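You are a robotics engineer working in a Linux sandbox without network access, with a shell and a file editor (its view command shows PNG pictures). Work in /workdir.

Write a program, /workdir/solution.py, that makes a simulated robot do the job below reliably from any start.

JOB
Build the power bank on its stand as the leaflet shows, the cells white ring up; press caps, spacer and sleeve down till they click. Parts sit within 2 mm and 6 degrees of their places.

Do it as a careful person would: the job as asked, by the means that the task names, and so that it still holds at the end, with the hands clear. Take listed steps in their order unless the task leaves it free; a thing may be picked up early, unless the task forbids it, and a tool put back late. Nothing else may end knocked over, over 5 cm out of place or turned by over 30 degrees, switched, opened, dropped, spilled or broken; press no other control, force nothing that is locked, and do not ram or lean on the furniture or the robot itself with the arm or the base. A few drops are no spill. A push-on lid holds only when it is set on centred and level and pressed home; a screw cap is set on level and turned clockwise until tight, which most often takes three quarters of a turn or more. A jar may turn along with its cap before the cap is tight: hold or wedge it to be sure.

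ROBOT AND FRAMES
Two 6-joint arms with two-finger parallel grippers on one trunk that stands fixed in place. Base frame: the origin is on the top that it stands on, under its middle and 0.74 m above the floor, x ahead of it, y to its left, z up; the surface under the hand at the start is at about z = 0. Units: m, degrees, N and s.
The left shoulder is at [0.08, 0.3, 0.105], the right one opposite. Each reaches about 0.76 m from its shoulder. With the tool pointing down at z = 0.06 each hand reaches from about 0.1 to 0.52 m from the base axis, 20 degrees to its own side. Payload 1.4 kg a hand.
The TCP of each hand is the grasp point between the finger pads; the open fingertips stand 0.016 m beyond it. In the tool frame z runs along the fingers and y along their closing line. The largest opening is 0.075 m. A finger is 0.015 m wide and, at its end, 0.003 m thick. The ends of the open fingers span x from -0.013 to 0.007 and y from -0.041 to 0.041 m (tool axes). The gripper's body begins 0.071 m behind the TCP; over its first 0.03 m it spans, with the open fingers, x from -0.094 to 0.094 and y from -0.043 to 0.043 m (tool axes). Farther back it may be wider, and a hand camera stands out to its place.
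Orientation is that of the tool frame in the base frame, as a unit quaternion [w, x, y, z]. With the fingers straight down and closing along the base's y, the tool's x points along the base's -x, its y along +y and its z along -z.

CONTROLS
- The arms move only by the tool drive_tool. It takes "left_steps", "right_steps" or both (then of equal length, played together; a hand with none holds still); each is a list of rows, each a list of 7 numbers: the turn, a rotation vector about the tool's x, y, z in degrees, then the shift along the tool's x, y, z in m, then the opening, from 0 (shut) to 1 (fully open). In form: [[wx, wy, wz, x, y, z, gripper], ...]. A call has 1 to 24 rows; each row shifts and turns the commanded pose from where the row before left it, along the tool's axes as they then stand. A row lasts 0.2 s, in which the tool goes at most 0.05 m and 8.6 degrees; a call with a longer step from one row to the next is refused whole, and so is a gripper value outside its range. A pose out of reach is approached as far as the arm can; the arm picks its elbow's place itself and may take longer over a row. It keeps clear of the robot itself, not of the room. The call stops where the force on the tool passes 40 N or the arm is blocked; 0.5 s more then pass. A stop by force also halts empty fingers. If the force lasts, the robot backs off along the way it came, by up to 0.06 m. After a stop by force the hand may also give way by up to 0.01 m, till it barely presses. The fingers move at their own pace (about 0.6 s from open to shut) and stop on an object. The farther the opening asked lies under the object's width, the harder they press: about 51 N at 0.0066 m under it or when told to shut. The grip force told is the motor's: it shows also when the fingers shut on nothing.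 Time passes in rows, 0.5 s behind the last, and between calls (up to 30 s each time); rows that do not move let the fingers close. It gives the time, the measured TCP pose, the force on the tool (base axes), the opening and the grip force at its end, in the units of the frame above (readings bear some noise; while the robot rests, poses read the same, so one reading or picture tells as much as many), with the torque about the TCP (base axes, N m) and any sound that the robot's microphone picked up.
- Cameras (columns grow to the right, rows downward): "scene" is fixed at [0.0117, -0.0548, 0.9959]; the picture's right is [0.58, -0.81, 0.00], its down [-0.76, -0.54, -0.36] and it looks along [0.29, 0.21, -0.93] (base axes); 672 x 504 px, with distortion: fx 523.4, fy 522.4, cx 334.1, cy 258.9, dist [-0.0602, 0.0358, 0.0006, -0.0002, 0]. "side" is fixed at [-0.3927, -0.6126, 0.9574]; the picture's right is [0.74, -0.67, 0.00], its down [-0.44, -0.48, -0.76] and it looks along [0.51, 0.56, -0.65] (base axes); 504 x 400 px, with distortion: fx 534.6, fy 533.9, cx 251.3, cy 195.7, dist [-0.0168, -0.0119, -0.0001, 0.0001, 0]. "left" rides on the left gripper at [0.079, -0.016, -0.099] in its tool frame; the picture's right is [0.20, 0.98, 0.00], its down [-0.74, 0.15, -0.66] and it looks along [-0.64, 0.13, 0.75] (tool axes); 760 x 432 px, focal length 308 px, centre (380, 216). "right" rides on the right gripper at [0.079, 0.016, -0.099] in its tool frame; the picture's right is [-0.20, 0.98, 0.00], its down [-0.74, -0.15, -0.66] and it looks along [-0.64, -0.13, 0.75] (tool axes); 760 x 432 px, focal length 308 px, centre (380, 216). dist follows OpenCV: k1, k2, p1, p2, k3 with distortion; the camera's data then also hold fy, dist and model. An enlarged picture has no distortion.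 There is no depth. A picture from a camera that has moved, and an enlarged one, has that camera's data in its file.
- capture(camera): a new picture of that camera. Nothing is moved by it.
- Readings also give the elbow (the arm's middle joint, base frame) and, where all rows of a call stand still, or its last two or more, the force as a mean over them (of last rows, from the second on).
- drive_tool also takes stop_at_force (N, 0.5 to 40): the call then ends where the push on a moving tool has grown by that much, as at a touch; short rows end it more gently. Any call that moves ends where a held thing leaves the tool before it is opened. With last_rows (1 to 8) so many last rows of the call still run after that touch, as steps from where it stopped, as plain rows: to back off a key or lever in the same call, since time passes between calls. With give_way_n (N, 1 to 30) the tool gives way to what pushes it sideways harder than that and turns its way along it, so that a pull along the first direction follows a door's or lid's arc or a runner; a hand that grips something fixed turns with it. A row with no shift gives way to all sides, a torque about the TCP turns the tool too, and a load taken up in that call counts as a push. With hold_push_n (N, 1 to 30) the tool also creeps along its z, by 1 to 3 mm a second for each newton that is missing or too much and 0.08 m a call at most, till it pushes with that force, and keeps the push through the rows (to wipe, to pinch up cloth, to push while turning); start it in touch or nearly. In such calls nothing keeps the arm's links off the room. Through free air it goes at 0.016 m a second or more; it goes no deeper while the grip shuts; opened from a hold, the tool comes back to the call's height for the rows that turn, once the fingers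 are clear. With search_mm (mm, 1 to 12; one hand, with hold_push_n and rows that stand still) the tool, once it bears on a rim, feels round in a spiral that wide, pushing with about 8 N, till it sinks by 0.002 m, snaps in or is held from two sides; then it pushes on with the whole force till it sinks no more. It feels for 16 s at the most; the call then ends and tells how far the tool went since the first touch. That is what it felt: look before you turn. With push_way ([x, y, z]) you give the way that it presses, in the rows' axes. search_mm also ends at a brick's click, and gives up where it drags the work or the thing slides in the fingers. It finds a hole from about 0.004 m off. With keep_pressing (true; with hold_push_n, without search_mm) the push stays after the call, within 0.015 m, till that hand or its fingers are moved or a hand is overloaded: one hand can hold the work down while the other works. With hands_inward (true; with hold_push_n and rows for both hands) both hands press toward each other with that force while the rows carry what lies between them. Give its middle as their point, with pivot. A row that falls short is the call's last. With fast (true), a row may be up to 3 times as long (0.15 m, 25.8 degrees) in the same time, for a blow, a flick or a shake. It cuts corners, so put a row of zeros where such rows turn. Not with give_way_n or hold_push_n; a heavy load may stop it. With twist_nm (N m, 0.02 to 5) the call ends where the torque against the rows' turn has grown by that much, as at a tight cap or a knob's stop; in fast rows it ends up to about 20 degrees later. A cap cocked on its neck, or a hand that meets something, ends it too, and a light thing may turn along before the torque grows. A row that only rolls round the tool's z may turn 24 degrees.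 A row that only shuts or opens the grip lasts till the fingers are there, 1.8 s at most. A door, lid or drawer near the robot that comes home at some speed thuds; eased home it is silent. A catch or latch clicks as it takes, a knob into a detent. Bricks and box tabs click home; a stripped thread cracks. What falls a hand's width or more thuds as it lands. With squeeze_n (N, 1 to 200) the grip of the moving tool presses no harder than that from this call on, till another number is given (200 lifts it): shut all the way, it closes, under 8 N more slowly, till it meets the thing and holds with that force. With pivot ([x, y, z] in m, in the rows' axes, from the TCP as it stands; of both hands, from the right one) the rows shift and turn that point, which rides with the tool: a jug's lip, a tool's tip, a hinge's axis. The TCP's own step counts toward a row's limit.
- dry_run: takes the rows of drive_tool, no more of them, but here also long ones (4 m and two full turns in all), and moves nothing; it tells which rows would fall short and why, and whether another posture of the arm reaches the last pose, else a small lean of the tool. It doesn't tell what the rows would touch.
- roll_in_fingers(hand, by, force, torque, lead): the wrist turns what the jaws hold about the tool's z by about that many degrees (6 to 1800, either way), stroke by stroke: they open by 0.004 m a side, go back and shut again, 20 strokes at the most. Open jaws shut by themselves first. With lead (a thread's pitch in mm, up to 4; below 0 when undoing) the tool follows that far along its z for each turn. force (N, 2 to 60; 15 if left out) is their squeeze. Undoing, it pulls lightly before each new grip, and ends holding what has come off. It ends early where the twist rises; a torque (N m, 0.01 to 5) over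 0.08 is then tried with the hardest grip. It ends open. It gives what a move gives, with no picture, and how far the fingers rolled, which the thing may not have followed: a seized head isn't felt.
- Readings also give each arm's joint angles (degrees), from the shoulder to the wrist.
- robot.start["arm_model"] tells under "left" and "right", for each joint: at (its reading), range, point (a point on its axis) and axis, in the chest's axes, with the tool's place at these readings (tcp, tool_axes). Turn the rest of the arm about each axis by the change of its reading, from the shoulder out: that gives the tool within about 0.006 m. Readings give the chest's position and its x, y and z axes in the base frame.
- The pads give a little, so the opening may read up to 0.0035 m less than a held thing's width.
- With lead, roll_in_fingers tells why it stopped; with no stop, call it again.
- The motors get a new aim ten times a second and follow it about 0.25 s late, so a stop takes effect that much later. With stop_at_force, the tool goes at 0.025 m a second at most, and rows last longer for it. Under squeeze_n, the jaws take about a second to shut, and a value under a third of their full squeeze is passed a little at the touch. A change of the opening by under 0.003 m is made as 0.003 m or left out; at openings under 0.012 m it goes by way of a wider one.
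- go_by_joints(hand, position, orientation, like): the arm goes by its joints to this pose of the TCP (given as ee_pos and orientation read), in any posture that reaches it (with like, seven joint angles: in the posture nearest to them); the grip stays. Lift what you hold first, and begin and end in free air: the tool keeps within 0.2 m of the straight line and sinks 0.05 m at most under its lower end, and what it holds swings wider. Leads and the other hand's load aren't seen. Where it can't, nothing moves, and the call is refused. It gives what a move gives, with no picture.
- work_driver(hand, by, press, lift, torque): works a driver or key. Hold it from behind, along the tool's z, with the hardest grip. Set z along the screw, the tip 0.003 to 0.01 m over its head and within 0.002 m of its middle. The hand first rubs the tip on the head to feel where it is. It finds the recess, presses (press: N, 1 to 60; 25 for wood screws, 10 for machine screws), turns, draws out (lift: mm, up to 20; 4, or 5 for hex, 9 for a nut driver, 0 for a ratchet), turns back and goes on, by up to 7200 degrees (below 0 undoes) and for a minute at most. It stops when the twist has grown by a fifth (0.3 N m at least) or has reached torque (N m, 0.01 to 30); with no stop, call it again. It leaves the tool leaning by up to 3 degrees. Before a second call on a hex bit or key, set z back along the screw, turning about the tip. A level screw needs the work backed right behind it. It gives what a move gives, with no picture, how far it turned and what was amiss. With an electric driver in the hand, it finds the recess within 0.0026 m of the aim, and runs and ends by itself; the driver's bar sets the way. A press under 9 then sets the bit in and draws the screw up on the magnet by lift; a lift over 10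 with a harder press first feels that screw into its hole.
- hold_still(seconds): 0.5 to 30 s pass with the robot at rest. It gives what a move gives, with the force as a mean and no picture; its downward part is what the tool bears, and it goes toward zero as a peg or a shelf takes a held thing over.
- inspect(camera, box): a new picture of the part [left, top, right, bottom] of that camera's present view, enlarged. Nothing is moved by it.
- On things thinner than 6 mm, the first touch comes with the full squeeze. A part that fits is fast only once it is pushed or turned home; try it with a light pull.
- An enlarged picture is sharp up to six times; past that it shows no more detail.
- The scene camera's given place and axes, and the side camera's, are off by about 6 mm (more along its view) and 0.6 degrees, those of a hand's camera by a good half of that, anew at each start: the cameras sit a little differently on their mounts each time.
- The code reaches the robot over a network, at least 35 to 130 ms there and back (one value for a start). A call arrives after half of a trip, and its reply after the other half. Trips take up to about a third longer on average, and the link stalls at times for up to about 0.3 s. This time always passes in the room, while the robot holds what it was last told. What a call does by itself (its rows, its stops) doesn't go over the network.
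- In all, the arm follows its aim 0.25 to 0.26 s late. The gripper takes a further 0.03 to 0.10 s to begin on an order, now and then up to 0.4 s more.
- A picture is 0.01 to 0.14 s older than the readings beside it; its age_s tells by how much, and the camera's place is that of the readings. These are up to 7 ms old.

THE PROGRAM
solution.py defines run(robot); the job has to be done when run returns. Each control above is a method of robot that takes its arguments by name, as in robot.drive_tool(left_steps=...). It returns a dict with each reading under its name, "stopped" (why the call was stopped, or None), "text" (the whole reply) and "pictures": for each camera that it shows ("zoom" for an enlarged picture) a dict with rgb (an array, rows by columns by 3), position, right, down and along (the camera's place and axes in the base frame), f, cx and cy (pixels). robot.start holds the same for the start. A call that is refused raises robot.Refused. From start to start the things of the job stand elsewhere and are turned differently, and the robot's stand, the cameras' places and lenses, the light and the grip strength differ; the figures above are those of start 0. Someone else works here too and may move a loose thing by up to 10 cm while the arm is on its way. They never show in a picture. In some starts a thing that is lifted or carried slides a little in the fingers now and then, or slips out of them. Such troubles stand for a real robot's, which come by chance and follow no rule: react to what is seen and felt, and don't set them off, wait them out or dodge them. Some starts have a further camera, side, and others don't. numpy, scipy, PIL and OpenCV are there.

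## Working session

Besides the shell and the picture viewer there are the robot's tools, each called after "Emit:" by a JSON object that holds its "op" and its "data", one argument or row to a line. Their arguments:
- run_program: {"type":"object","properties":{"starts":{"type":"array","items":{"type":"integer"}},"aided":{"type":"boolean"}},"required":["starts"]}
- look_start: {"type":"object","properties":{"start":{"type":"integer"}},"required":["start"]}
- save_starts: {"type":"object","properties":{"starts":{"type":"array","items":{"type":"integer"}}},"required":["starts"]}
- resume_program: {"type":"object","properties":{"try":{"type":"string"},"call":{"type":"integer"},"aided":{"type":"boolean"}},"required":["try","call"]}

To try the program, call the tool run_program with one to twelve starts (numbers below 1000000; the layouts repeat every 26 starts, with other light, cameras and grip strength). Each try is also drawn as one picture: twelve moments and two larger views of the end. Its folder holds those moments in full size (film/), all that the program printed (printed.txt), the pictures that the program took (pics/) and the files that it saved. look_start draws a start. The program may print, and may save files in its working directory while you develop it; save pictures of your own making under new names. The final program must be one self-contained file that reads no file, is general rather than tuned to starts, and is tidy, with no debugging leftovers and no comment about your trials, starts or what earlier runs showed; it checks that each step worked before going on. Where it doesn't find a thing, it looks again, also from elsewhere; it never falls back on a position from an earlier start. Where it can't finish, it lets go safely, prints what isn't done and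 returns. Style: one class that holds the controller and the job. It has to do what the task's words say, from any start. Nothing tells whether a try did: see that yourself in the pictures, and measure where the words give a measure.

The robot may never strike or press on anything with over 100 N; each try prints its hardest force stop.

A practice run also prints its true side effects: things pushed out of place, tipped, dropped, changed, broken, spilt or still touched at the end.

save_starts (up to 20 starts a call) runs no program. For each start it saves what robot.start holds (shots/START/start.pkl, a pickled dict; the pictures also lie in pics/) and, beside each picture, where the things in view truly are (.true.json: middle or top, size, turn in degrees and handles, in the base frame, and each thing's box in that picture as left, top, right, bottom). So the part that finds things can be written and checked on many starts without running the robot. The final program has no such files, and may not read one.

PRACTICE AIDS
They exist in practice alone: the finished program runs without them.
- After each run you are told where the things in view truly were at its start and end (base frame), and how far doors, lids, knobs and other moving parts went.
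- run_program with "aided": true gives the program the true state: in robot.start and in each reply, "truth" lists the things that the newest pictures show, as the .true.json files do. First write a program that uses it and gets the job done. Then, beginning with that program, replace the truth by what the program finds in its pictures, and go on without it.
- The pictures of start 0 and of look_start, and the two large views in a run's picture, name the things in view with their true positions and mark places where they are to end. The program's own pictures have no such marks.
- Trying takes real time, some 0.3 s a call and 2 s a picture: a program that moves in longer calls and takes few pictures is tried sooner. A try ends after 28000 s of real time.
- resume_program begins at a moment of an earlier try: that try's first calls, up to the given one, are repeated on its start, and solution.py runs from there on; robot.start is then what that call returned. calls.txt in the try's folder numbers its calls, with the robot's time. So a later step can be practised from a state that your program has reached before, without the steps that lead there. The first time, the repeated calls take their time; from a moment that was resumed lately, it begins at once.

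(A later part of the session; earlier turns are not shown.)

```bash
cd /workdir; cat src/d_vision.py src/e_room.py
```

```text
# ---------------------------------------------------------------- pictures

TABLE_COLOUR = np.array([85.0, 125.0, 104.0], np.float32)


def table_gain(rgb):
    """Gains that bring the green table top to its usual colour; None where it doesn't show."""
    r, g, b = (pixels := rgb[::4, ::4].reshape(-1, 3).astype(np.float32)).T
    table = pixels[(g > 1.3 * r) & (g > 1.06 * b) & (b > 1.05 * r) & (g < 2.6 * r) & (g > 40) & (g < 250)]
    if len(table) < 0.04 * len(pixels):
        return None
    lit = table[table[:, 1] >= np.median(table[:, 1])]
    return TABLE_COLOUR / np.median(lit, axis=0)


def camera_pose(picture):
    axes = np.c_[picture['right'], picture['down'], picture['along']]
    return frame(Rotation.from_matrix(axes).as_matrix(), picture['position'])


def pixels(view, points):
    """Where points in the camera's axes lie in the view."""
    return points[..., :2] / np.maximum(points[..., 2:], 1e-3) * view.f + view.centre


def rays(view, where):
    where = (np.asarray(where, float) - view.centre) / view.f
    return np.concatenate([where, np.ones_like(where[..., :1])], -1)


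def inside(view, where, border=0):
    height, width = view.image.shape[:2]
    return np.all((where >= border) & (where <= [width - 1 - border, height - 1 - border]), -1)


def sample(image, where):
    where = np.asarray(where, np.float32)
    return cv2.remap(image, where[..., 0], where[..., 1], cv2.INTER_LINEAR, borderMode=cv2.BORDER_REPLICATE)


def shrunk(view, factor):
    if factor <= 1:
        return view
    image = cv2.resize(view.image, None, fx=1 / factor, fy=1 / factor, interpolation=cv2.INTER_AREA)
    return Record(image=image, f=view.f / factor, centre=(view.centre + 0.5) / factor - 0.5)


def cropped(view, where, margin):
    low = np.maximum(where.min(0) - margin, 0).astype(int)
    high = (where.max(0) + margin).astype(int)
    return Record(image=view.image[low[1]:high[1], low[0]:high[0]], f=view.f, centre=view.centre - low)


def outline(view, X, shape, step, blockers=()):
    """Points on the edges that the shape shows from pose X in the camera's axes, about a step of pixels
    apart, with their outward normals in the picture, their colour weights and the share that is in sight.
    Blockers are (pose in the camera's axes, model, margin)."""
    eye = inv(X)[:3, 3]
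    lines = [(points, weights, k, True) for k, (points, weights) in enumerate(shape.bodies) if weights]
    lines += [(points, weights, 0, False) for points, weights in shape.loops
              if (eye[2] > points[0, 2]) == (points[0, 2] > 0)]
    found = []
    for points, weights, owner, hull in lines:
        seen = apply(X, points)
        where = pixels(view, seen)
        a = cv2.convexHull(where.astype(np.float32), returnPoints=False)[:, 0] if hull else np.arange(len(points))
        b = np.roll(a, -1)
        along = where[b] - where[a]
        length = np.linalg.norm(along, axis=1) + 1e-9
        count = int(np.clip(length.sum() / step, 10, 400))
        run = (np.arange(count) + 0.5) * length.sum() / count
        k = np.searchsorted(np.cumsum(length), run)
        t = 1 + (run - np.cumsum(length)[k]) / length[k]
        t = (t * seen[a[k], 2] / (t * seen[a[k], 2] + (1 - t) * seen[b[k], 2]))[:, None]
        sense = np.sign(np.sum(where[a, 0] * where[b, 1] - where[a, 1] * where[b, 0]))
        found.append(np.c_[points[a[k]] * (1 - t) + points[b[k]] * t, sense * unit(along[k])[:, ::-1] * [1, -1],
                           np.tile(weights, (count, 1)), np.full(count, owner)])
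    found = np.vstack(found)
    points, owner = found[:, :3], found[:, 8]
    shown = np.ones(len(points), bool)
    for k, bounds in enumerate(shape.bounds):
        shown &= (owner == k) | ~hidden(eye, points + unit(eye - points) * MM, bounds, 0.15 * MM)
    seen = apply(X, points)
    clear = shown & inside(view, pixels(view, seen), 4) & (seen[:, 2] > 0.02)
    for Y, other, margin in blockers:
        ends = apply(inv(Y), seen - unit(seen) * (2.5 * margin + 0.5 * MM))
        for bounds in other.bounds:
            clear &= ~hidden(inv(Y)[:3, 3], ends, bounds, margin)
    found = found[clear]
    return found[:, :3], found[:, 3:5], found[:, 5:8], clear.sum() / max(shown.sum(), 1)


def edge_offsets(view, where, normals, weights, reach):
    """How far along each normal the best edge of the wanted colour lies, and whether there is one."""
    steps = np.arange(-reach - 3, reach + 4)
    line = where[:, None] + steps[None, :, None] * normals[:, None]
    aside = 1.5 * (normals[:, ::-1] * [-1, 1])[:, None]
    profile = np.einsum('ijk,ik->ij', sum(sample(view.image, line + k * aside) for k in (-1, 0, 1)) / 3, weights)
    fall = (profile[:, :-4] + 2 * profile[:, 1:-3] - 2 * profile[:, 3:-1] - profile[:, 4:]) / 6
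    steps = steps[3:-3]
    peak = (fall[:, 1:-1] >= fall[:, :-2]) & (fall[:, 1:-1] >= fall[:, 2:])
    score = np.where(peak, fall[:, 1:-1] * np.exp(-0.5 * (steps / (0.8 * reach)) ** 2), -1)
    i, j = np.arange(len(where)), score.argmax(1)
    before, best, after = fall[i, j], fall[i, j + 1], fall[i, j + 2]
    fine = np.clip(0.5 * (before - after) / np.minimum(before - 2 * best + after, -1e-6), -0.5, 0.5)
    return steps[j] + fine, (score[i, j] > 0) & (best > 3)


def pixel_rates(view, X, points, normals):
    """How far edge points move along their normals in the picture as the pose is nudged."""
    seen = apply(X, points)
    g = np.c_[normals, -np.sum(normals * seen[:, :2], 1) / seen[:, 2]] * view.f / seen[:, 2:] @ X[:3, :3]
    return np.c_[g, np.cross(points, g)]


def rough_pose(view, X, shape, prior, blockers):
    """The best match of the outline among poses that the prior allows, and the step of that search in pixels."""
    middle = (shape.low + shape.high) / 2
    rates = pixel_rates(view, X, np.tile(middle, (2, 1)), np.eye(2))
    scatter = rates @ prior @ rates.T
    reach = min(3 * np.sqrt(np.linalg.eigvalsh(scatter)[-1]) + 3, 300)
    factor = max(1.0, reach / 18)
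    small = shrunk(view, factor)
    smooth = cv2.GaussianBlur(small.image, (0, 0), 0.9)
    slopes = [cv2.Sobel(smooth, -1, 1, 0) / -8, cv2.Sobel(smooth, -1, 0, 1) / -8]
    span = np.arange(-round(reach / factor), round(reach / factor) + 1)
    moves = np.stack(np.meshgrid(span, span), -1).reshape(-1, 2)
    unlikely = 0.02 * np.sum(moves @ np.linalg.inv(scatter / factor ** 2 + np.eye(2)) * moves, 1)
    toward = unit(X[:3, :3].T @ apply(X, middle))
    radius = (shape.high - shape.low)[:2].max() / 2 * small.f / X[2, 3]

    def tries(sigma):
        count = min(int(2.5 * sigma * radius / 2 + 0.5), 5)
        return np.linspace(-2.5 * sigma, 2.5 * sigma, 2 * count + 1) if count else [0.0]

    best = (-np.inf, X, moves[0] * 0)
    variances, axes = np.linalg.eigh(prior[3:, 3:])
    for angle, scale in itertools.product(tries(np.sqrt(variances[-1])),
                                          tries(np.sqrt(toward @ prior[:3, :3] @ toward) / X[2, 3])):
        Y = nudge(X, np.r_[toward * scale * X[2, 3], axes[:, -1] * angle])
        points, normals, weights, _ = outline(small, Y, shape, max(2, radius / 9), blockers)
        if len(points) < 6:
            continue
        where = pixels(small, apply(Y, points))[:, None] + moves
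        score = np.zeros(len(moves))
        for w in np.unique(weights, axis=0):
            these = np.all(weights == w, 1)
            fall = sum(sample(slope @ w.astype(np.float32), where[these]) * normals[these, k, None]
                       for k, slope in enumerate(slopes))
            score += np.clip(fall, -3, 6).sum(0)
        score = score / len(points) - unlikely
        if score.max() > best[0]:
            best = (score.max(), Y, moves[score.argmax()])
    _, Y, move = best
    ray = unit(apply(Y, middle))
    swing = frame(rot(np.cross(ray, unit(rays(small, pixels(small, ray) + move)))))
    d = offset(X, Y) + prior @ rates.T @ np.linalg.solve(scatter + 1e-3 * np.eye(2), move * factor)
    Z = nudge(X, d)
    Z[:3, 3] += unit(apply(swing @ Y, middle)) * np.linalg.norm(apply(Z, middle)) - apply(Z, middle)
    return Z, factor


def fit_pose(view, X, shape, prior, blockers=()):
    """Fits the shape's edges to the view, starting from the expected pose X with its covariance.
    Gives the pose, the information that the picture holds about it, its pull against the expectation,
    the matched share of the edges in sight, and the share that is in sight; None where next to nothing is."""
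    points, normals, _, _ = outline(view, X, shape, 12, blockers)
    if len(points) < 5:
        return None
    rates = pixel_rates(view, X, points, normals)
    reach = 2.5 * np.sqrt(np.sum(rates @ prior * rates, 1).mean())
    view = cropped(view, pixels(view, apply(X, shape.corners)), 3 * reach + 20)
    Y = X
    if reach > 9:
        Y, factor = rough_pose(view, X, shape, prior, blockers)
        reach = 4 * factor
    stiffness = np.linalg.inv(prior)
    for reach in (max(reach, 4), max(reach / 1.5, 4), max(reach / 2.5, 3), max(reach / 4, 3), 3):
        level = shrunk(view, reach / 7)
        reach = int(round(min(reach, 7)))
        points, normals, weights, share = outline(level, Y, shape, 4, blockers)
        if len(points) < 8:
            return None
        where = pixels(level, apply(Y, points))
        offsets, good = edge_offsets(level, where, normals, weights, reach)
        goal = where + offsets[:, None] * normals
        for _ in range(3):
            miss = np.sum((goal - pixels(level, apply(Y, points))) * normals, 1)
            rates = pixel_rates(level, Y, points, normals)
            w = good / (1 + (miss / (0.35 * reach)) ** 2) ** 2 * min(1.0, 60 / len(points))
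            information = rates.T @ (rates * w[:, None])
            Y = nudge(Y, np.linalg.solve(information + stiffness, rates.T @ (w * miss) + stiffness @ offset(Y, X)))
    close = max(1.2, 0.3 * MM * view.f / Y[2, 3])
    return Record(pose=Y, information=information, pull=stiffness @ offset(X, Y),
                  match=np.mean(good & (np.abs(miss) < close)), share=share, count=len(points))


def mosaic(whole, tiles, zoom):
    """One undistorted view from enlarged pictures of the same camera, evened out in brightness."""
    height, width = np.multiply(whole['rgb'].shape[:2], zoom)
    view = Record(image=np.zeros((height, width, 3), np.float32), f=whole['f'] * zoom,
                  centre=np.array([whole['cx'], whole['cy']]) * zoom - 0.5)
    gain = table_gain(whole['rgb'])
    gain = np.ones(3) if gain is None else gain
    for tile in tiles:
        k = view.f / tile['f']
        move = np.c_[np.eye(2) * k, view.centre - k * (np.array([tile['cx'], tile['cy']]) - 0.5)]
        rgb = tile['rgb'].astype(np.float32)
        same = cv2.warpAffine(whole['rgb'], np.c_[np.eye(2) * zoom / k, (0.5 * (zoom - 1) - move[:, 2]) / k],
                              rgb.shape[1::-1], borderMode=cv2.BORDER_REPLICATE)
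        rgb *= (gain * np.median((same[::6, ::6] + 1.0) / (rgb[::6, ::6] + 1.0))).astype(np.float32)
        cv2.warpAffine(rgb, move, (int(width), int(height)), view.image, borderMode=cv2.BORDER_TRANSPARENT)
    return view


# ---------------------------------------------------------------- finding things

# Ranges of log(red / green), log(blue / green) and brightness.
COLOURS = {
    'table': ((-0.56, -0.24), (-0.3, -0.09), (35, 255)),
    'card': ((0.03, 0.24), (-0.33, -0.1), (45, 230)),
    'stand': ((-0.17, -0.035), (0.02, 0.16), (50, 170)),
    'holder': ((-0.12, 0.12), (-0.12, 0.12), (0, 80)),
    'foot cap': ((-0.2, 0.2), (-0.25, 0.2), (0, 62)),
    'plate': ((0.26, 0.65), (-0.55, -0.17), (60, 400)),
    'spacer': ((-0.1, 0.09), (-0.14, 0.02), (105, 400)),
    'cell': ((0.05, 0.8), (0.35, 1.3), (35, 400)),
    'bridge': ((0.8, 2.5), (-0.45, 0.25), (55, 400)),
    'board': ((-1.3, -0.45), (-0.7, -0.31), (35, 200)),
    'sleeve': ((-1.6, -0.25), (0.17, 1.0), (25, 400)),
    'top cap': ((-0.07, 0.05), (-0.045, 0.06), (100, 400)),
    'dust cap': ((0.42, 1.0), (-1.6, -0.65), (70, 400)),
}
BENCH = np.array([[-0.1, -0.62], [0.64, 0.82]])


def coloured(view, *names):
    """Mask of the pixels that have one of the named colours."""
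    if not hasattr(view, 'tints'):
        r, g, b = cv2.split(cv2.GaussianBlur(view.image, (0, 0), 0.8) + 1)
        view.tints = cv2.merge([np.log(r / g), np.log(b / g), np.maximum(np.maximum(r, g), b)])
    return np.any([cv2.inRange(view.tints, *np.transpose(COLOURS[name])) for name in names], 0)


def lookup(view, mask, points):
    """The mask's value at points given in the camera's axes; 0 outside the view."""
    scale = view.f / np.maximum(points[..., 2], 1e-3)
    u, v = (np.rint(points[..., k] * scale + view.centre[k]).astype(int) for k in (0, 1))
    within = (u >= 0) & (v >= 0) & (u < mask.shape[1]) & (v < mask.shape[0]) & (points[..., 2] > 0.02)
    return within & mask[v * within, u * within]


def likely_places(view, eye, kind, rest, count):
    """Places at which the resting thing's colour fills its outline and the bench shows round it, best first."""
    to_camera = inv(eye)
    corners = apply(rest, MODELS[kind].corners)
    low, high = corners.min(0), corners.max(0)
    size = (high - low)[:2] / 2
    heights = (0.8 * high[2], 0.45 * high[2]) if high[2] > 0.04 else (high[2],)
    scale = view.f / max(eye[2, 3], 0.1)
    kernel = cv2.getStructuringElement(cv2.MORPH_ELLIPSE, (2 * int(scale * min(0.013, size.min() * 1.15)) + 1,) * 2)
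    ground, tinted = coloured(view, 'table', 'card'), coloured(view, kind)
    if kind == 'cell':  # from above, little but its white top shows
        own = (cv2.dilate(tinted.astype(np.uint8), kernel) > 0) & ~ground
    else:
        speck = np.ones((1, 1) if kind == 'spacer' else (2, 2), np.uint8)
        own = cv2.morphologyEx(cv2.morphologyEx(tinted.astype(np.uint8), cv2.MORPH_OPEN, speck), cv2.MORPH_CLOSE, kernel) > 0
    way = rays(view, np.argwhere(own[::2, ::2])[:, ::-1] * 2) @ eye[:3, :3].T
    way = way[way[:, 2] < -0.1]
    pitch = np.clip(size.min() / 3, 3 * MM, 7 * MM)
    spots = np.rint((eye[:2, 3] + way[:, :2] * (heights[0] - eye[2, 3]) / way[:, 2:]) / pitch)
    spots = np.unique(spots @ [1, 1j]) * pitch
    spots = np.c_[spots.real, spots.imag, np.zeros(len(spots))]
    spots = spots[np.all((spots[:, :2] > BENCH[0]) & (spots[:, :2] < BENCH[1]), 1)]
    square = np.stack(np.meshgrid(np.linspace(-0.85, 0.85, 6), np.linspace(-0.7, 0.7, 3)), -1).reshape(-1, 2)
    border = np.array([(x, y) for x in np.linspace(-1, 1, 5) for y in (-1, 0, 1) if max(abs(x), abs(y)) == 1])
    within = np.vstack([np.c_[square * size, np.full(len(square), z)] for z in heights])
    around = [np.c_[border * (size + 7 * MM), np.full(len(border), z)] for z in (low[2], high[2])]
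    yaws = np.arange(0, np.pi, 10 * DEG) if size.max() > 1.2 * size.min() else np.zeros(1)
    scores = np.zeros((len(spots), len(yaws)))
    middles = apply(to_camera, spots)[:, None].astype(np.float32)
    for k, yaw in enumerate(yaws):
        R = to_camera[:3, :3] @ rot(EZ * yaw)
        clear = np.any([lookup(view, ground, middles + ring @ R.T) for ring in around], 0).mean(1)
        some = clear > 0.3
        spill = np.all([lookup(view, tinted, middles[some] + ring @ R.T) for ring in around], 0).mean(1)
        scores[some, k] = (lookup(view, own, middles[some] + within @ R.T).mean(1) - spill) * (0.3 + 0.7 * clear[some])
    places = []
    while len(places) < count and scores.size and scores.max() > 0.3:
        i, k = np.unravel_index(scores.argmax(), scores.shape)
        places.append(flat(*spots[i], yaws[k]))
        scores[np.linalg.norm(spots - spots[i], axis=1) < max(size.max(), 0.017)] = 0
    return places


# ---------------------------------------------------------------- the room

GRID = 6 * MM
LEVELS = np.arange(0, 0.34, 0.01)
COLUMNS = np.stack(np.meshgrid(*(np.arange(a, b, GRID) for a, b in BENCH.T), indexing='ij'), -1)
FEET = np.dstack([COLUMNS, np.zeros(COLUMNS.shape[:2])])
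FIXTURES = [(shift(), 0.05, 0.03), (shift(), 0.025, 1.0)] + [(frame(p=base), 0.08, 0.145) for base in BASES.values()]
ROUGH_HAND = np.array([(0, 0, -10, 45, 0), (-15, 0, -60, 55, 0), (-65, 0, -60, 55, 0), (65, 0, -95, 35, 0),
                       (-44, 0, -125, 35, 0), (-44, 0, -185, 42, 0)]) * MM
HAND_CORNERS = np.array([(x, y, z) for x, w, z in ((97, 25, -88), (-95, 45, -45), (7, 45, -55), (-80, 20, -200))
                         for y in (-w, w)]) * MM


def free_heights(view, eye, ground):
    """For each column of the bench, the lowest level through which the view sees bare ground."""
    to_camera = inv(eye)
    feet = apply(to_camera, FEET).astype(np.float32)
    heights = np.full(COLUMNS.shape[:2], np.inf)
    for z in LEVELS[LEVELS < eye[2, 3] - 0.03][::-1]:
        heights[lookup(view, ground, feet + (z * to_camera[:3, 2]).astype(np.float32))] = z
    return heights


def distance_field(heights):
    """Distances to whatever stands on the bench. What no view looks through is taken to lean back
    like the leaflets; a row in which no table shows is a wall."""
    heights = heights.copy()
    x, y = COLUMNS[..., 0], COLUMNS[..., 1]
    bare = heights == 0
    far_edge = np.where(bare, x, -np.inf).max(0)
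    behind = np.maximum(x - np.maximum(grey_opening(far_edge, 25), 0.42), 0)
    heights = np.minimum(heights, np.maximum(0.03 + 2.2 * behind, np.where(x < 0.4, 0.06, 0.13 * (x < far_edge))))
    heights[(x < 0) | (np.min([np.hypot(*(COLUMNS - X[:2, 3]).T).T for X, _, _ in FIXTURES], 0) < 0.1)] = 0
    heights[y > y[:, bare.sum(0) > 10].max() + GRID] = np.inf
    across = np.stack([cv2.distanceTransform((heights <= z).astype(np.uint8), cv2.DIST_L2, 5) for z in LEVELS], -1)
    across = np.minimum(across, 100) * GRID
    return np.stack([np.hypot(across, np.maximum(z - LEVELS - 0.005, 0)).min(-1) for z in LEVELS], -1) - np.maximum(
        heights[..., None].clip(0, 1) - LEVELS, 0) / 3


def room_distance(field, points):
    where = np.concatenate([(points[..., :2] - BENCH[0]) / GRID, points[..., 2:] / LEVELS[1]], -1)
    return map_coordinates(field, np.moveaxis(where, -1, 0), order=1, mode='nearest')


def prism_distance(X, half, height, points):
    """Signed distance of points from an upright prism with round ends that stands at pose X."""
    p = apply(inv(X), points)
    radius = min(half[1], 0.013) if half[0] > half[1] else half[1]
    a, b = np.abs(p[..., 0]) - half[0] + radius, np.abs(p[..., 1]) - half[1] + radius
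    side = np.hypot(np.maximum(a, 0), np.maximum(b, 0)) + np.minimum(np.maximum(a, b), 0) - radius
    up = np.abs(p[..., 2] - height / 2) - height / 2
    return np.hypot(np.maximum(side, 0), np.maximum(up, 0)) + np.minimum(np.maximum(side, up), 0)


def hand_balls(width):
    """Balls (x, y, z, radius, room to spare) that cover the gripper, in the tool's axes."""
    finger = [(x, y, z, r, spare) for xs, y, z, r, spare in (
        ((-3, 4), 1.4, 14.5, 1.5, 0), ((-11, -3, 5), 2, 6, 2, 0), ((-18, -7, 4), 3, -3, 3, 0),
        ((-29, -14, 1), 6, -16, 6, 1), ((-45, -24, -3), 11, -32, 11, 3), ((-80, -45, -8), 14, -50, 14, 4)) for x in xs]
    finger = np.array(finger) * MM + [0, width / 2, 0, 0, 0]
    body = [(x, y, -64, 18, 5) for x in (-77, -44, -11) for y in (-27, 0, 27)]
    body += [(79, -12, -99, 20, 5), (79, 12, -99, 20, 5), (50, 0, -90, 16, 5), (20, 0, -85, 16, 5),
             (-44, 0, -100, 30, 6), (-44, 0, -135, 30, 6), (-44, 0, -166, 36, 8), (-44, 0, -200, 36, 8)]
    return np.vstack([finger, finger * [1, -1, 1, 1, 1], np.array(body) * MM])


def load_balls(X, shape):
    """Balls on the surface of a held thing."""
    counts = np.ceil((shape.high - shape.low) / 0.028).astype(int) + 1
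    r = 2 * MM
    points = list(itertools.product(*(np.linspace(a + r, b - r, n) for a, b, n in zip(shape.low, shape.high, counts))))
    return np.c_[apply(X, points), np.full(len(points), r), np.zeros(len(points))]


def arm_balls(base, q, carried):
    """Centres, radii and wanted spare room of the balls on the arm and of those that its tool carries."""
    X, joints = chain(base, q)
    mix = np.array([[0.45, 0.55, 0, 0], [0, 1, 0, 0], [0, 0.75, 0.25, 0], [0, 0.5, 0.5, 0], [0, 0.25, 0.75, 0], [0, 0, 1, 0]])
    centres = carried[:, :3] @ np.swapaxes(X[..., :3, :3], -1, -2) + X[..., None, :3, 3]
    return (np.concatenate([centres, mix @ joints], -2), np.r_[carried[:, 3], 0.04, 0.05, 0.04, 0.04, 0.04, 0.045],
            np.r_[carried[:, 4], np.full(len(mix), 0.01)])
```

```bash
cd /workdir; cat src/f_job.py; sed -n 1,270p src/g_class.py
```

```text
# ---------------------------------------------------------------- the job

DOWN = turn(EY, np.pi)
FLIPS = np.array([np.eye(4), turn(EZ, np.pi)])
TIP = 16 * MM


def resting(kind, axis, degrees):
    """The pose of a part that lies on the table, turned over about the axis, with its middle over the origin."""
    over = turn(axis, degrees * DEG)
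    corners = apply(over, MODELS[kind].corners)
    return shift(*-(corners.min(0) + corners.max(0))[:2] / 2, -corners[:, 2].min()) @ over


def part(kind, seats, lead, sink, width, tips, squeeze, guides, press=None, waits=0.0, bite=0.0, leans=range(-30, 41, 10),
         tumbles=()):
    """A part's data, lengths in mm. Seats: x and z on the stand. Lead: how high over its seat it first meets
    its place. Sink: how far it then goes in by the shoulder alone. Width, tips: where it is held; the tool
    leans along its length, about a point a bite behind the fingertips. Guides: the parts that show its place.
    Press: 'held', or the height and the gap at which the fingertips press it home. Waits: the height at which
    it is laid out. Tumbles: the turns after which it also lies still."""
    grips = [shift(z=(z + max(bite, 4 * abs(np.sin(lean * DEG)))) * MM) @ turn(EY, -lean * DEG) @ DOWN @ shift(z=bite * MM - TIP)
             for z in tips for lean in leans]
    return Record(kind=kind, seats=[shift(x * MM, 0, z * MM) for x, z in seats], lead=lead * MM, sink=sink * MM, width=width * MM,
                  grips=np.array(grips), squeeze=squeeze, guides=guides, press=press, waits=shift(z=waits * MM),
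                  rests=[np.eye(4)] + [resting(kind, *tumble) for tumble in tumbles], thin=MODELS[kind].high[2] < 0.02)


PARTS = {p.kind: p for p in (
    part('stand', [], 0, 0, 80, [], 0, ()),
    part('holder', [], 0, 0, 43, [], 0, ()),
    part('foot cap', [(0, 14)], 4.5, 1.5, 29.4, [2.6], 20, ('stand',), (5, 0), waits=13),
    part('plate', [(0, 19)], 7.5, 1, 21.4, [-0.6], 15, ('stand',), waits=13),
    part('spacer', [(0, 21)], 6, 4, 22, [10], 30, ('stand',), 'held'),
    part('cell', [(x, 22) for x in ROW], 21, 6, 18.4, [50], 25, ('spacer', 'stand', 'cell'), bite=6, leans=range(-100, 101, 10),
         tumbles=[(EY, 90)]),
    part('bridge', [(0, 79.5)], 7.5, 6, 25.4, [3.5], 25, ('spacer', 'stand', 'cell'), waits=2.5),
    part('board', [(0, 89.8)], 4.7, 2, 18.5, [-1], 15, ('bridge', 'stand'), waits=13),
    part('sleeve', [(0, 19)], 71, 6, 29.4, [60, 46, 32], 30, ('bridge', 'stand', 'board'), 'held', tumbles=[(EX, 90)]),
    part('top cap', [(0, 101.5)], 4, 2.5, 29.4, [3.5], 20, ('sleeve', 'stand'), (7, 14)),
    part('dust cap', [(x, 103.5) for x in PORTS], 5, 3, 12, [5], 15, ('top cap', 'sleeve'), (9, 0)))}
SEARCH_ORDER = ['stand', 'plate', 'sleeve', 'top cap', 'bridge', 'board', 'spacer', 'holder', 'foot cap',
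                *['dust cap'] * 2, *['cell'] * 5]

# The sleeve is too wide to be gripped as it lies. One finger dips into an open end, under the upper wall,
# and tips it up about its far edge till the wall is in line with the fingers and can be pinched.
ENDS = np.array([np.eye(4), shift(z=86 * MM) @ turn(EY, np.pi)])
RIM, FAR_EDGE, BITE = shift(0, 14.1 * MM, 86 * MM), shift(y=-14.7 * MM), 20 * MM
DIPS = np.array([28, 35, 42]) * DEG
PINCHES = np.array([shift(x * MM, 0, -BITE) @ turn(EY, lean * DEG) @ DOWN @ flip @ shift(z=-TIP)
                    for x in (-22, 0, 22) for lean in range(-45, 46, 15) for flip in FLIPS])


def hooking(dip, share):
    """In the lying sleeve's axes: where a pinch is counted from, when that share of the tipping is done."""
    tipped = FAR_EDGE @ turn(EX, -share * dip) @ inv(FAR_EDGE)
    return tipped @ RIM @ turn(EX, (share - 1) * dip) @ shift(y=(1 - share) * BITE * np.tan(dip) / 2)


BEFORE, HOOKED, TIPPED = (np.array([hooking(dip, share) @ shift(z=back) @ PINCHES for dip in DIPS])
                          for share, back in ((0, BITE + 14 * MM), (0, 0), (1, 0)))
HOOK_COSTS = np.array([[-6], [-4], [4]]) + (PINCHES[:, 0, 3] / 0.025) ** 2

SIGNS = {'left': np.array([-1, 1, 1, 1, 1, -1]), 'right': np.array([1, 1, 1, 1, -1, 1])}
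FRICTION = np.array([0.4, 1.0, 0.75, 0.55, 0.45, 0.35]) * DEG
SCATTER = np.array([0.1, 0.2, 0.27, 0.15, 0.08, 0.13]) * DEG
BACK = np.array([1.3, 1.5, 1.8, 1.5, 1.3, 1.5]) * DEG
OFFSETS = np.array([1.6, 0.8, 1.0, 3, 2, 3.5]) * DEG
DRIFT = np.array([0.15, 0.35, 0.2, 0.2, 0.15, 0.15]) * DEG
PLAY = 0.1 * DEG
STILL, SLIP = np.zeros((6, 6)), spread(4, 0.1, 4, 0.6, 7, 0.1)
SHOVE = spread(6, 6, 0.1, 0.1, 0.1, 3)
LOOKOUTS = ((60, 60), (-45, 60), (60, -45), (0, 0), (-80, 30), (30, -80))
STEP, STEP_TURN = 0.045, 8 * DEG


def symmetries(kind, X):
    """The turns about its own axis after which a thing at pose X looks the same and can be gripped."""
    if X[2, 2] < 0.7:
        return FLIPS if kind == 'cell' else FLIPS[:1]
    return np.array([turn(EZ, a * DEG) for a in range(0, 360, 15)]) if kind == 'cell' else FLIPS


def depth_of(X, shape, grip):
    """How far the fingertips reach down beside a thing at pose X."""
    return apply(X, shape.corners)[:, 2].max() - apply(X @ grip, EZ * TIP)[2] + 5 * MM * np.sin(tilt_of(X @ grip @ DOWN))


def lever(shape):
    """How far from its middle a part's fit is felt."""
    return min(1.8 * (shape.high[0] - shape.high[1]), 0.048)


def sideways(miss, shape):
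    """How far a miss puts the worse end of a part aside."""
    return np.hypot(miss[0], abs(miss[1]) + lever(shape) * abs(miss[5]))


def excess(amount, scale):
    return (np.maximum(amount, 0) / scale) ** 2


def eased(count):
    return (1 - np.cos(np.arange(1, count + 1) * np.pi / count)) / 2


def best_turns(rates, miss):
    """The joint turns, the shoulder's left out, that promise the least miss when their own scatter is counted."""
    options = []
    for chosen in itertools.product((0, 1), (0,), (0, 1), (0, 1), (0, 1), (0, 1)):
        A = rates * chosen
        turns = -np.linalg.solve(A.T @ A + 20 * np.eye(6), A.T @ miss)
        if any(chosen):
            options.append((np.sum((miss + A @ turns) ** 2) + 0.4 * np.sum((A * SCATTER) ** 2), turns * chosen))
    return min(options, key=lambda option: option[0])[1]


def level_spread(X, *sigma):
    """A spread along the base's axes, carried into those of the pose X."""
    A = adjoint(frame(X[:3, :3].T))
    return A @ spread(*sigma) @ A.T


class Trouble(Exception):
    """A step has not worked."""


class PowerBankBuilder:
    """Keeps one Kalman estimate of the arms' errors, the cameras and the parts, and builds by it."""

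    def __init__(self, robot):
        self.robot, self.reading = robot, robot.start
        self.cov, self.nodes = np.zeros((0, 0)), []
        self.hands = [self.new_hand(name) for name in BASES]
        self.scene = self.new_camera('scene', None, spread(7, 7, 12, 0.7, 0.7, 0.7))
        self.things = [self.new_node(kind, None, None, np.eye(6), shape=MODELS[kind], part=PARTS[kind], seat=None,
                                     fallen=False) for kind in SEARCH_ORDER]
        self.stand = self.things[0]
        self.stand.seat = np.eye(4)
        self.heights, self.cards = np.full(COLUMNS.shape[:2], np.inf), np.zeros(COLUMNS.shape[:2], bool)
        self.field, self.clicks, self.failures, self.attempt = None, 0, [], None

    # ------------------------------------------------------------ the estimate

    def new_node(self, kind, parent, pose, cov, **more):
        node = Record(kind=kind, parent=parent, pose=pose, slot=slice(len(self.cov), len(self.cov) + len(cov)), **more)
        self.cov = block_diag(self.cov, cov)
        self.nodes.append(node)
        return node

    def new_hand(self, name):
        """A hand's errors are a lasting offset and a passing play for each joint."""
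        hand = self.new_node('hand', None, None, np.diag(np.r_[OFFSETS, np.full(6, PLAY)] ** 2), name=name,
                             base=BASES[name], error=np.zeros((2, 6)), read=self.joints(name),
                             sag=np.zeros(6), friction=FRICTION, lag_cov=np.tile(np.diag([0.5 * DEG, 0.15 * DEG]) ** 2, (6, 1, 1)), opening=0.075, held=None, anchored=False)
        hand.aim = hand.read
        hand.camera = self.new_camera(name, hand, spread(4, 4, 4, 0.4, 0.4, 0.4))
        return hand

    def new_camera(self, name, parent, cov):
        picture = self.robot.start['pictures'][name]
        gain = table_gain(picture['rgb'])
        return self.new_node('camera', parent, inv(self.pose(parent)) @ camera_pose(picture), cov, name=name,
                             gain=np.ones(3) if gain is None else gain, f=picture['f'],
                             centre=np.array([picture['cx'], picture['cy']]), size=np.array(picture['rgb'].shape[1::-1]))

    def pose(self, node):
        if node is None:
            return np.eye(4)
        if node.kind == 'hand':
            return forward(node.base, node.read + node.error.sum(0))
        return self.pose(node.parent) @ node.pose

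    def rates(self, node):
        """How a node moves, in its own axes, with each error of the estimate."""
        if node is None:
            return np.zeros((6, len(self.cov)))
        rates = self.rates(node.parent)
        if node.kind == 'hand':
            rates[:, node.slot] = np.tile(jacobian(node.base, node.read + node.error.sum(0)), 2)
        else:
            rates = adjoint(inv(node.pose)) @ rates
            rates[:, node.slot] += np.eye(6)
        return rates

    def relative(self, a, b):
        """The pose of b in the axes of a, and its rates."""
        Z = inv(self.pose(a)) @ self.pose(b)
        return Z, self.rates(b) - adjoint(inv(Z)) @ self.rates(a)

    def doubt(self, a, b):
        """How far from its estimate b may well be, as seen from a."""
        H = self.relative(a, b)[1][:3]
        return np.sqrt(np.trace(H @ self.cov @ H.T))

    def update(self, H, information, pull):
        PH = self.cov @ H.T
        gain = PH @ np.linalg.inv(np.eye(len(H)) + information @ H @ PH)
        self.cov = self.cov - gain @ information @ PH.T
        self.cov = (self.cov + self.cov.T) / 2
        change = gain @ pull
        for node in self.nodes:
            if node.kind == 'hand':
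                node.error = node.error + change[node.slot].reshape(2, 6)
            elif node.pose is not None:
                node.pose = nudge(node.pose, change[node.slot])

    def expect(self, a, b, X, *sigma):
        """Takes it as measured that b has the pose X in the axes of a."""
        Z, H = self.relative(a, b)
        information = np.linalg.inv(spread(*sigma))
        self.update(H, information, information @ offset(Z, X))

    def restart(self, node, parent, pose, cov):
        node.parent, node.pose = parent, pose
        self.cov[node.slot], self.cov[:, node.slot] = 0, 0
        self.cov[node.slot, node.slot] = cov

    def redefine(self, node, parent, pose, H):
        T = np.eye(len(self.cov))
        T[node.slot] = H
        node.parent, node.pose, self.cov = parent, pose, T @ self.cov @ T.T

    def attach(self, node, parent):
        self.redefine(node, parent, *self.relative(parent, node))

    def loosen(self, node, cov):
        self.cov[node.slot, node.slot] += cov

    def found(self, *kinds):
        return [t for t in self.things if t.pose is not None and (not kinds or t.kind in kinds)]

    def built(self, *kinds):
        return [t for t in self.found(*kinds) if t.seat is not None]

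    # ------------------------------------------------------------ seeing

    def photograph(self, camera, things=()):
        """All of a camera's view, or the part of it that shows the given things."""
        low, high = np.zeros(2), camera.size
        if things:
            where = np.vstack([pixels(camera, apply(self.relative(camera, t)[0], t.shape.corners)) for t in things])
            where = np.clip(where, 0, camera.size)
            half = camera.size / 2 * np.clip(np.max((np.ptp(where, axis=0) + 40) / camera.size), 0.25 if camera.parent else 0.17, 1)
            middle = np.clip((where.min(0) + where.max(0)) / 2, half, camera.size - half)
            low, high = middle - half, middle + half
        picture = self.robot.inspect(camera=camera.name, box=np.r_[low, high].tolist())['pictures']['zoom']
        gain = table_gain(picture['rgb'])
        camera.gain = camera.gain if gain is None else gain
        return Record(image=picture['rgb'] * camera.gain.astype(np.float32), f=picture['f'], camera=camera,
                      centre=np.array([picture['cx'], picture['cy']]) - 0.5,
                      fingers=[(inv(camera.pose), jaws(self.width(camera.parent)), 1.0 * MM)] if camera.parent else [])

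    def overview(self):
        """A sharp view from the scene camera."""
        whole = self.robot.capture(camera='scene')['pictures']['scene']
        tile = self.scene.size / 3
        boxes = [np.clip(np.r_[tile * at - 3, tile * np.add(at, 1) + 3], 0, np.tile(self.scene.size, 2))
                 for at in itertools.product(range(3), repeat=2)]
        view = mosaic(whole, [self.robot.inspect(camera='scene', box=b.tolist())['pictures']['zoom'] for b in boxes], 3)
        view.camera, view.fingers = self.scene, []
        self.loosen(self.scene, spread(0.5, 0.5, 0.5, 0.03, 0.03, 0.03))
        return view

    def kept(self, view):
        """Ties a hand's view to the place where it was taken, so that it still serves after the hand has moved."""
        node = self.new_node('camera', view.camera, np.eye(4), STILL)
        self.attach(node, None)
        view.camera = node
        return view

    def blockers(self, view, thing, Z):
        """The fingers and the things that may stand before the given one in the view."""
        def extent(X, shape):
            middle = apply(X, (shape.low + shape.high) / 2)
            return unit(middle), np.arcsin(min(np.linalg.norm(shape.high - shape.low) / 2 / np.linalg.norm(middle), 1))

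        way, size = extent(Z, thing.shape)
        blockers, to_camera = list(view.fingers), inv(self.pose(view.camera))
        for other in self.found():
            Y = to_camera @ self.pose(other)
            other_way, other_size = extent(Y, other.shape)
            open_to_view = other is thing or other is self.stand or (other.kind, thing.kind) == ('foot cap', 'plate')
            if not open_to_view and way @ other_way > np.cos(size + other_size):
                blockers.append((Y, other.shape, 0.5 * MM))
        return blockers

    def absorb(self, view, thing, fit):
        Z, H = self.relative(view.camera, thing)
        slop = spread(0.1, 0.1, 0.15, 0.3, 0.3, 100) if thing.kind == 'cell' else spread(0.1, 0.1, 0.15, 0.2, 0.1, 0.1)
        soften = np.linalg.inv((5 if thing.kind in ('stand', 'holder') else 1) * np.eye(6) + fit.information @ slop)
        self.update(H, soften @ fit.information, soften @ (fit.information @ offset(Z, fit.pose) + fit.pull))

    def measure(self, view, thing, moved):
        """The fit of a thing in the view, where enough of it shows."""
        Z, H = self.relative(view.camera, thing)
        if not np.any(inside(view, pixels(view, apply(Z, thing.shape.corners)))):
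            return None
        prior = 1.5 * (H @ self.cov @ H.T + moved) + spread(0.4, 0.4, 0.4, 0.3, 0.3, 0.3)
        fit = fit_pose(view, Z, thing.shape, prior, self.blockers(view, thing, Z))
        self.note('observe', view, thing, Z, fit, fit is not None and fit.match > 0.6)
        if fit and np.trace(prior[:3, :3]) > 0.016 ** 2:
            return fit if fit.match + min(fit.share, 0.75) / 2 > 1.13 else None
        return fit if fit and (fit.share >= 0.15 or fit.count >= 25 and fit.match > 0.8) else None

    def observe(self, view, thing, least=0.6, moves=(STILL,)):
        """Corrects the estimate by how the thing shows in the view, and tells whether it does. It may have
        moved by any of the given spreads, but each wider one has to fit clearly better."""
        best = None
        for moved in moves:
            fit = self.measure(view, thing, moved) if least < 1 else None
            if fit and fit.match >= least:
                best, least = (fit, moved), fit.match
            least += 0.1
        if best:
            self.loosen(thing, best[1])
            self.absorb(view, thing, best[0])
        return best is not None

    def study_fingers(self, hand):
        """Finds where the camera sits on the hand, from the fingertips in its view."""
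        shape = jaws(self.width(hand))
        tips = self.new_node('tips', hand, np.eye(4), STILL, shape=model(shape.bodies[:2]))
        for things in ([], [tips]):
            view = self.photograph(hand.camera, things)
            Z, H = self.relative(hand.camera, hand)
            fit = fit_pose(view, Z, shape, 1.5 * H @ self.cov @ H.T + spread(0.3, 0.3, 0.3, 0.1, 0.1, 0.1))
            if fit and fit.match > 0.85:
                self.absorb(view, hand, fit)

    def read_label(self, view, sleeve):
        """Gives the sleeve the axes in which its label, a little nearer to the top end, fits best."""
        Z = self.relative(view.camera, sleeve)[0]
        fits = [fit_pose(view, Z @ end, sleeve.shape, spread(2, 2, 2, 1, 1, 1), view.fingers) for end in ENDS]
        self.note('label', [fit and round(fit.match, 2) for fit in fits])
        self.relabel(sleeve, ENDS[np.argmax([fit.match if fit else 0 for fit in fits])])

    def candidates(self, view, thing):
        """Fits of the thing at the places where its colour shows, each with a score."""
        eye, part, shape = self.pose(view.camera), thing.part, thing.shape
        coarse = view.coarse = getattr(view, 'coarse', None) or shrunk(view, view.f / 1050)
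        rests = part.rests if thing.fallen or thing.kind == 'sleeve' else [part.waits]
        found = []
        for rest in rests:
            upright = rest[2, 2] > 0.7
            spin = 0.01 if thing.kind == 'cell' and upright else 5
            sigma = (5, 5, 7, 0.7, 0.7, spin) if view.camera is self.scene else (6, 6, 10, 2.5, 2.5, spin)
            places = likely_places(coarse, eye, thing.kind, rest, SEARCH_ORDER.count(thing.kind) + 3)
            for X in (place @ flip @ rest for place in places for flip in FLIPS[:2 - upright]):
                fit = None if self.taken(X, shape) else fit_pose(view, inv(eye) @ X, shape, level_spread(X, *sigma), view.fingers)
                if fit:
                    found.append(Record(view=view, fit=fit, place=X, score=fit.match * min(1, fit.share / 0.7)))
        return found

    def taken(self, X, shape):
        """Whether a known thing or the robot itself is where the shape would be."""
        middle = apply(X, (shape.low + shape.high) / 2)
        return (any(prism_distance(self.pose(t), t.shape.high, t.shape.high[2], middle) < 0.012 for t in self.found())
                or any(prism_distance(Y, (r, r), height, middle) < -0.01 for Y, r, height in FIXTURES))

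    def search(self, views):
        """Looks for the missing things in the views."""
        options, unseen = {}, []
        for thing in (t for t in self.things if t.pose is None):
            if thing.kind not in options:
                options[thing.kind] = sorted((c for view in views for c in self.candidates(view, thing) if c.score > 0.62),
                                             key=lambda c: c.score + 0.1 * (c.view.camera is self.scene))
            while options[thing.kind] and thing.pose is None:
                best = options[thing.kind].pop()
                eye = self.pose(best.view.camera)
                X = eye @ best.fit.pose
                way = X[:3, 3] - eye[:3, 3]
                rest = flat(*(eye[:3, 3] + way * (best.place[2, 3] - eye[2, 3]) / way[2]),
                            yaw_of(X @ inv(best.place))) @ frame(best.place[:3, :3])
                if not self.taken(rest, thing.shape):
                    self.restart(thing, None, rest, STILL)
                    self.unsure(thing, 40, 2.5 if thing.kind == 'bridge' else 0.4, 0.3, 10)
                    self.absorb(best.view, thing, best.fit)
                    self.note('adopt', best.view, thing, best.fit.pose, best.fit, True)
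                    unseen += [(view, thing) for view in views if view is not best.view and not self.observe(view, thing, 0.85)]
        for view, thing in unseen:
            self.observe(view, thing, 0.7)

    def carve(self, view):
        """Notes as free whatever the view looks through on its way to the table or a known thing."""
        eye = self.pose(view.camera)
        coarse = getattr(view, 'coarse', None) or shrunk(view, view.f / 1050)
        ground = cv2.morphologyEx(coloured(coarse, 'table', 'card').astype(np.uint8), cv2.MORPH_OPEN, np.ones((3, 3), np.uint8))
        for thing in self.found():
            corners = apply(inv(eye) @ self.pose(thing), thing.shape.corners)
            if (view.camera is self.scene or thing.shape.high[2] < 0.02) and corners[:, 2].min() > 0.03:
```

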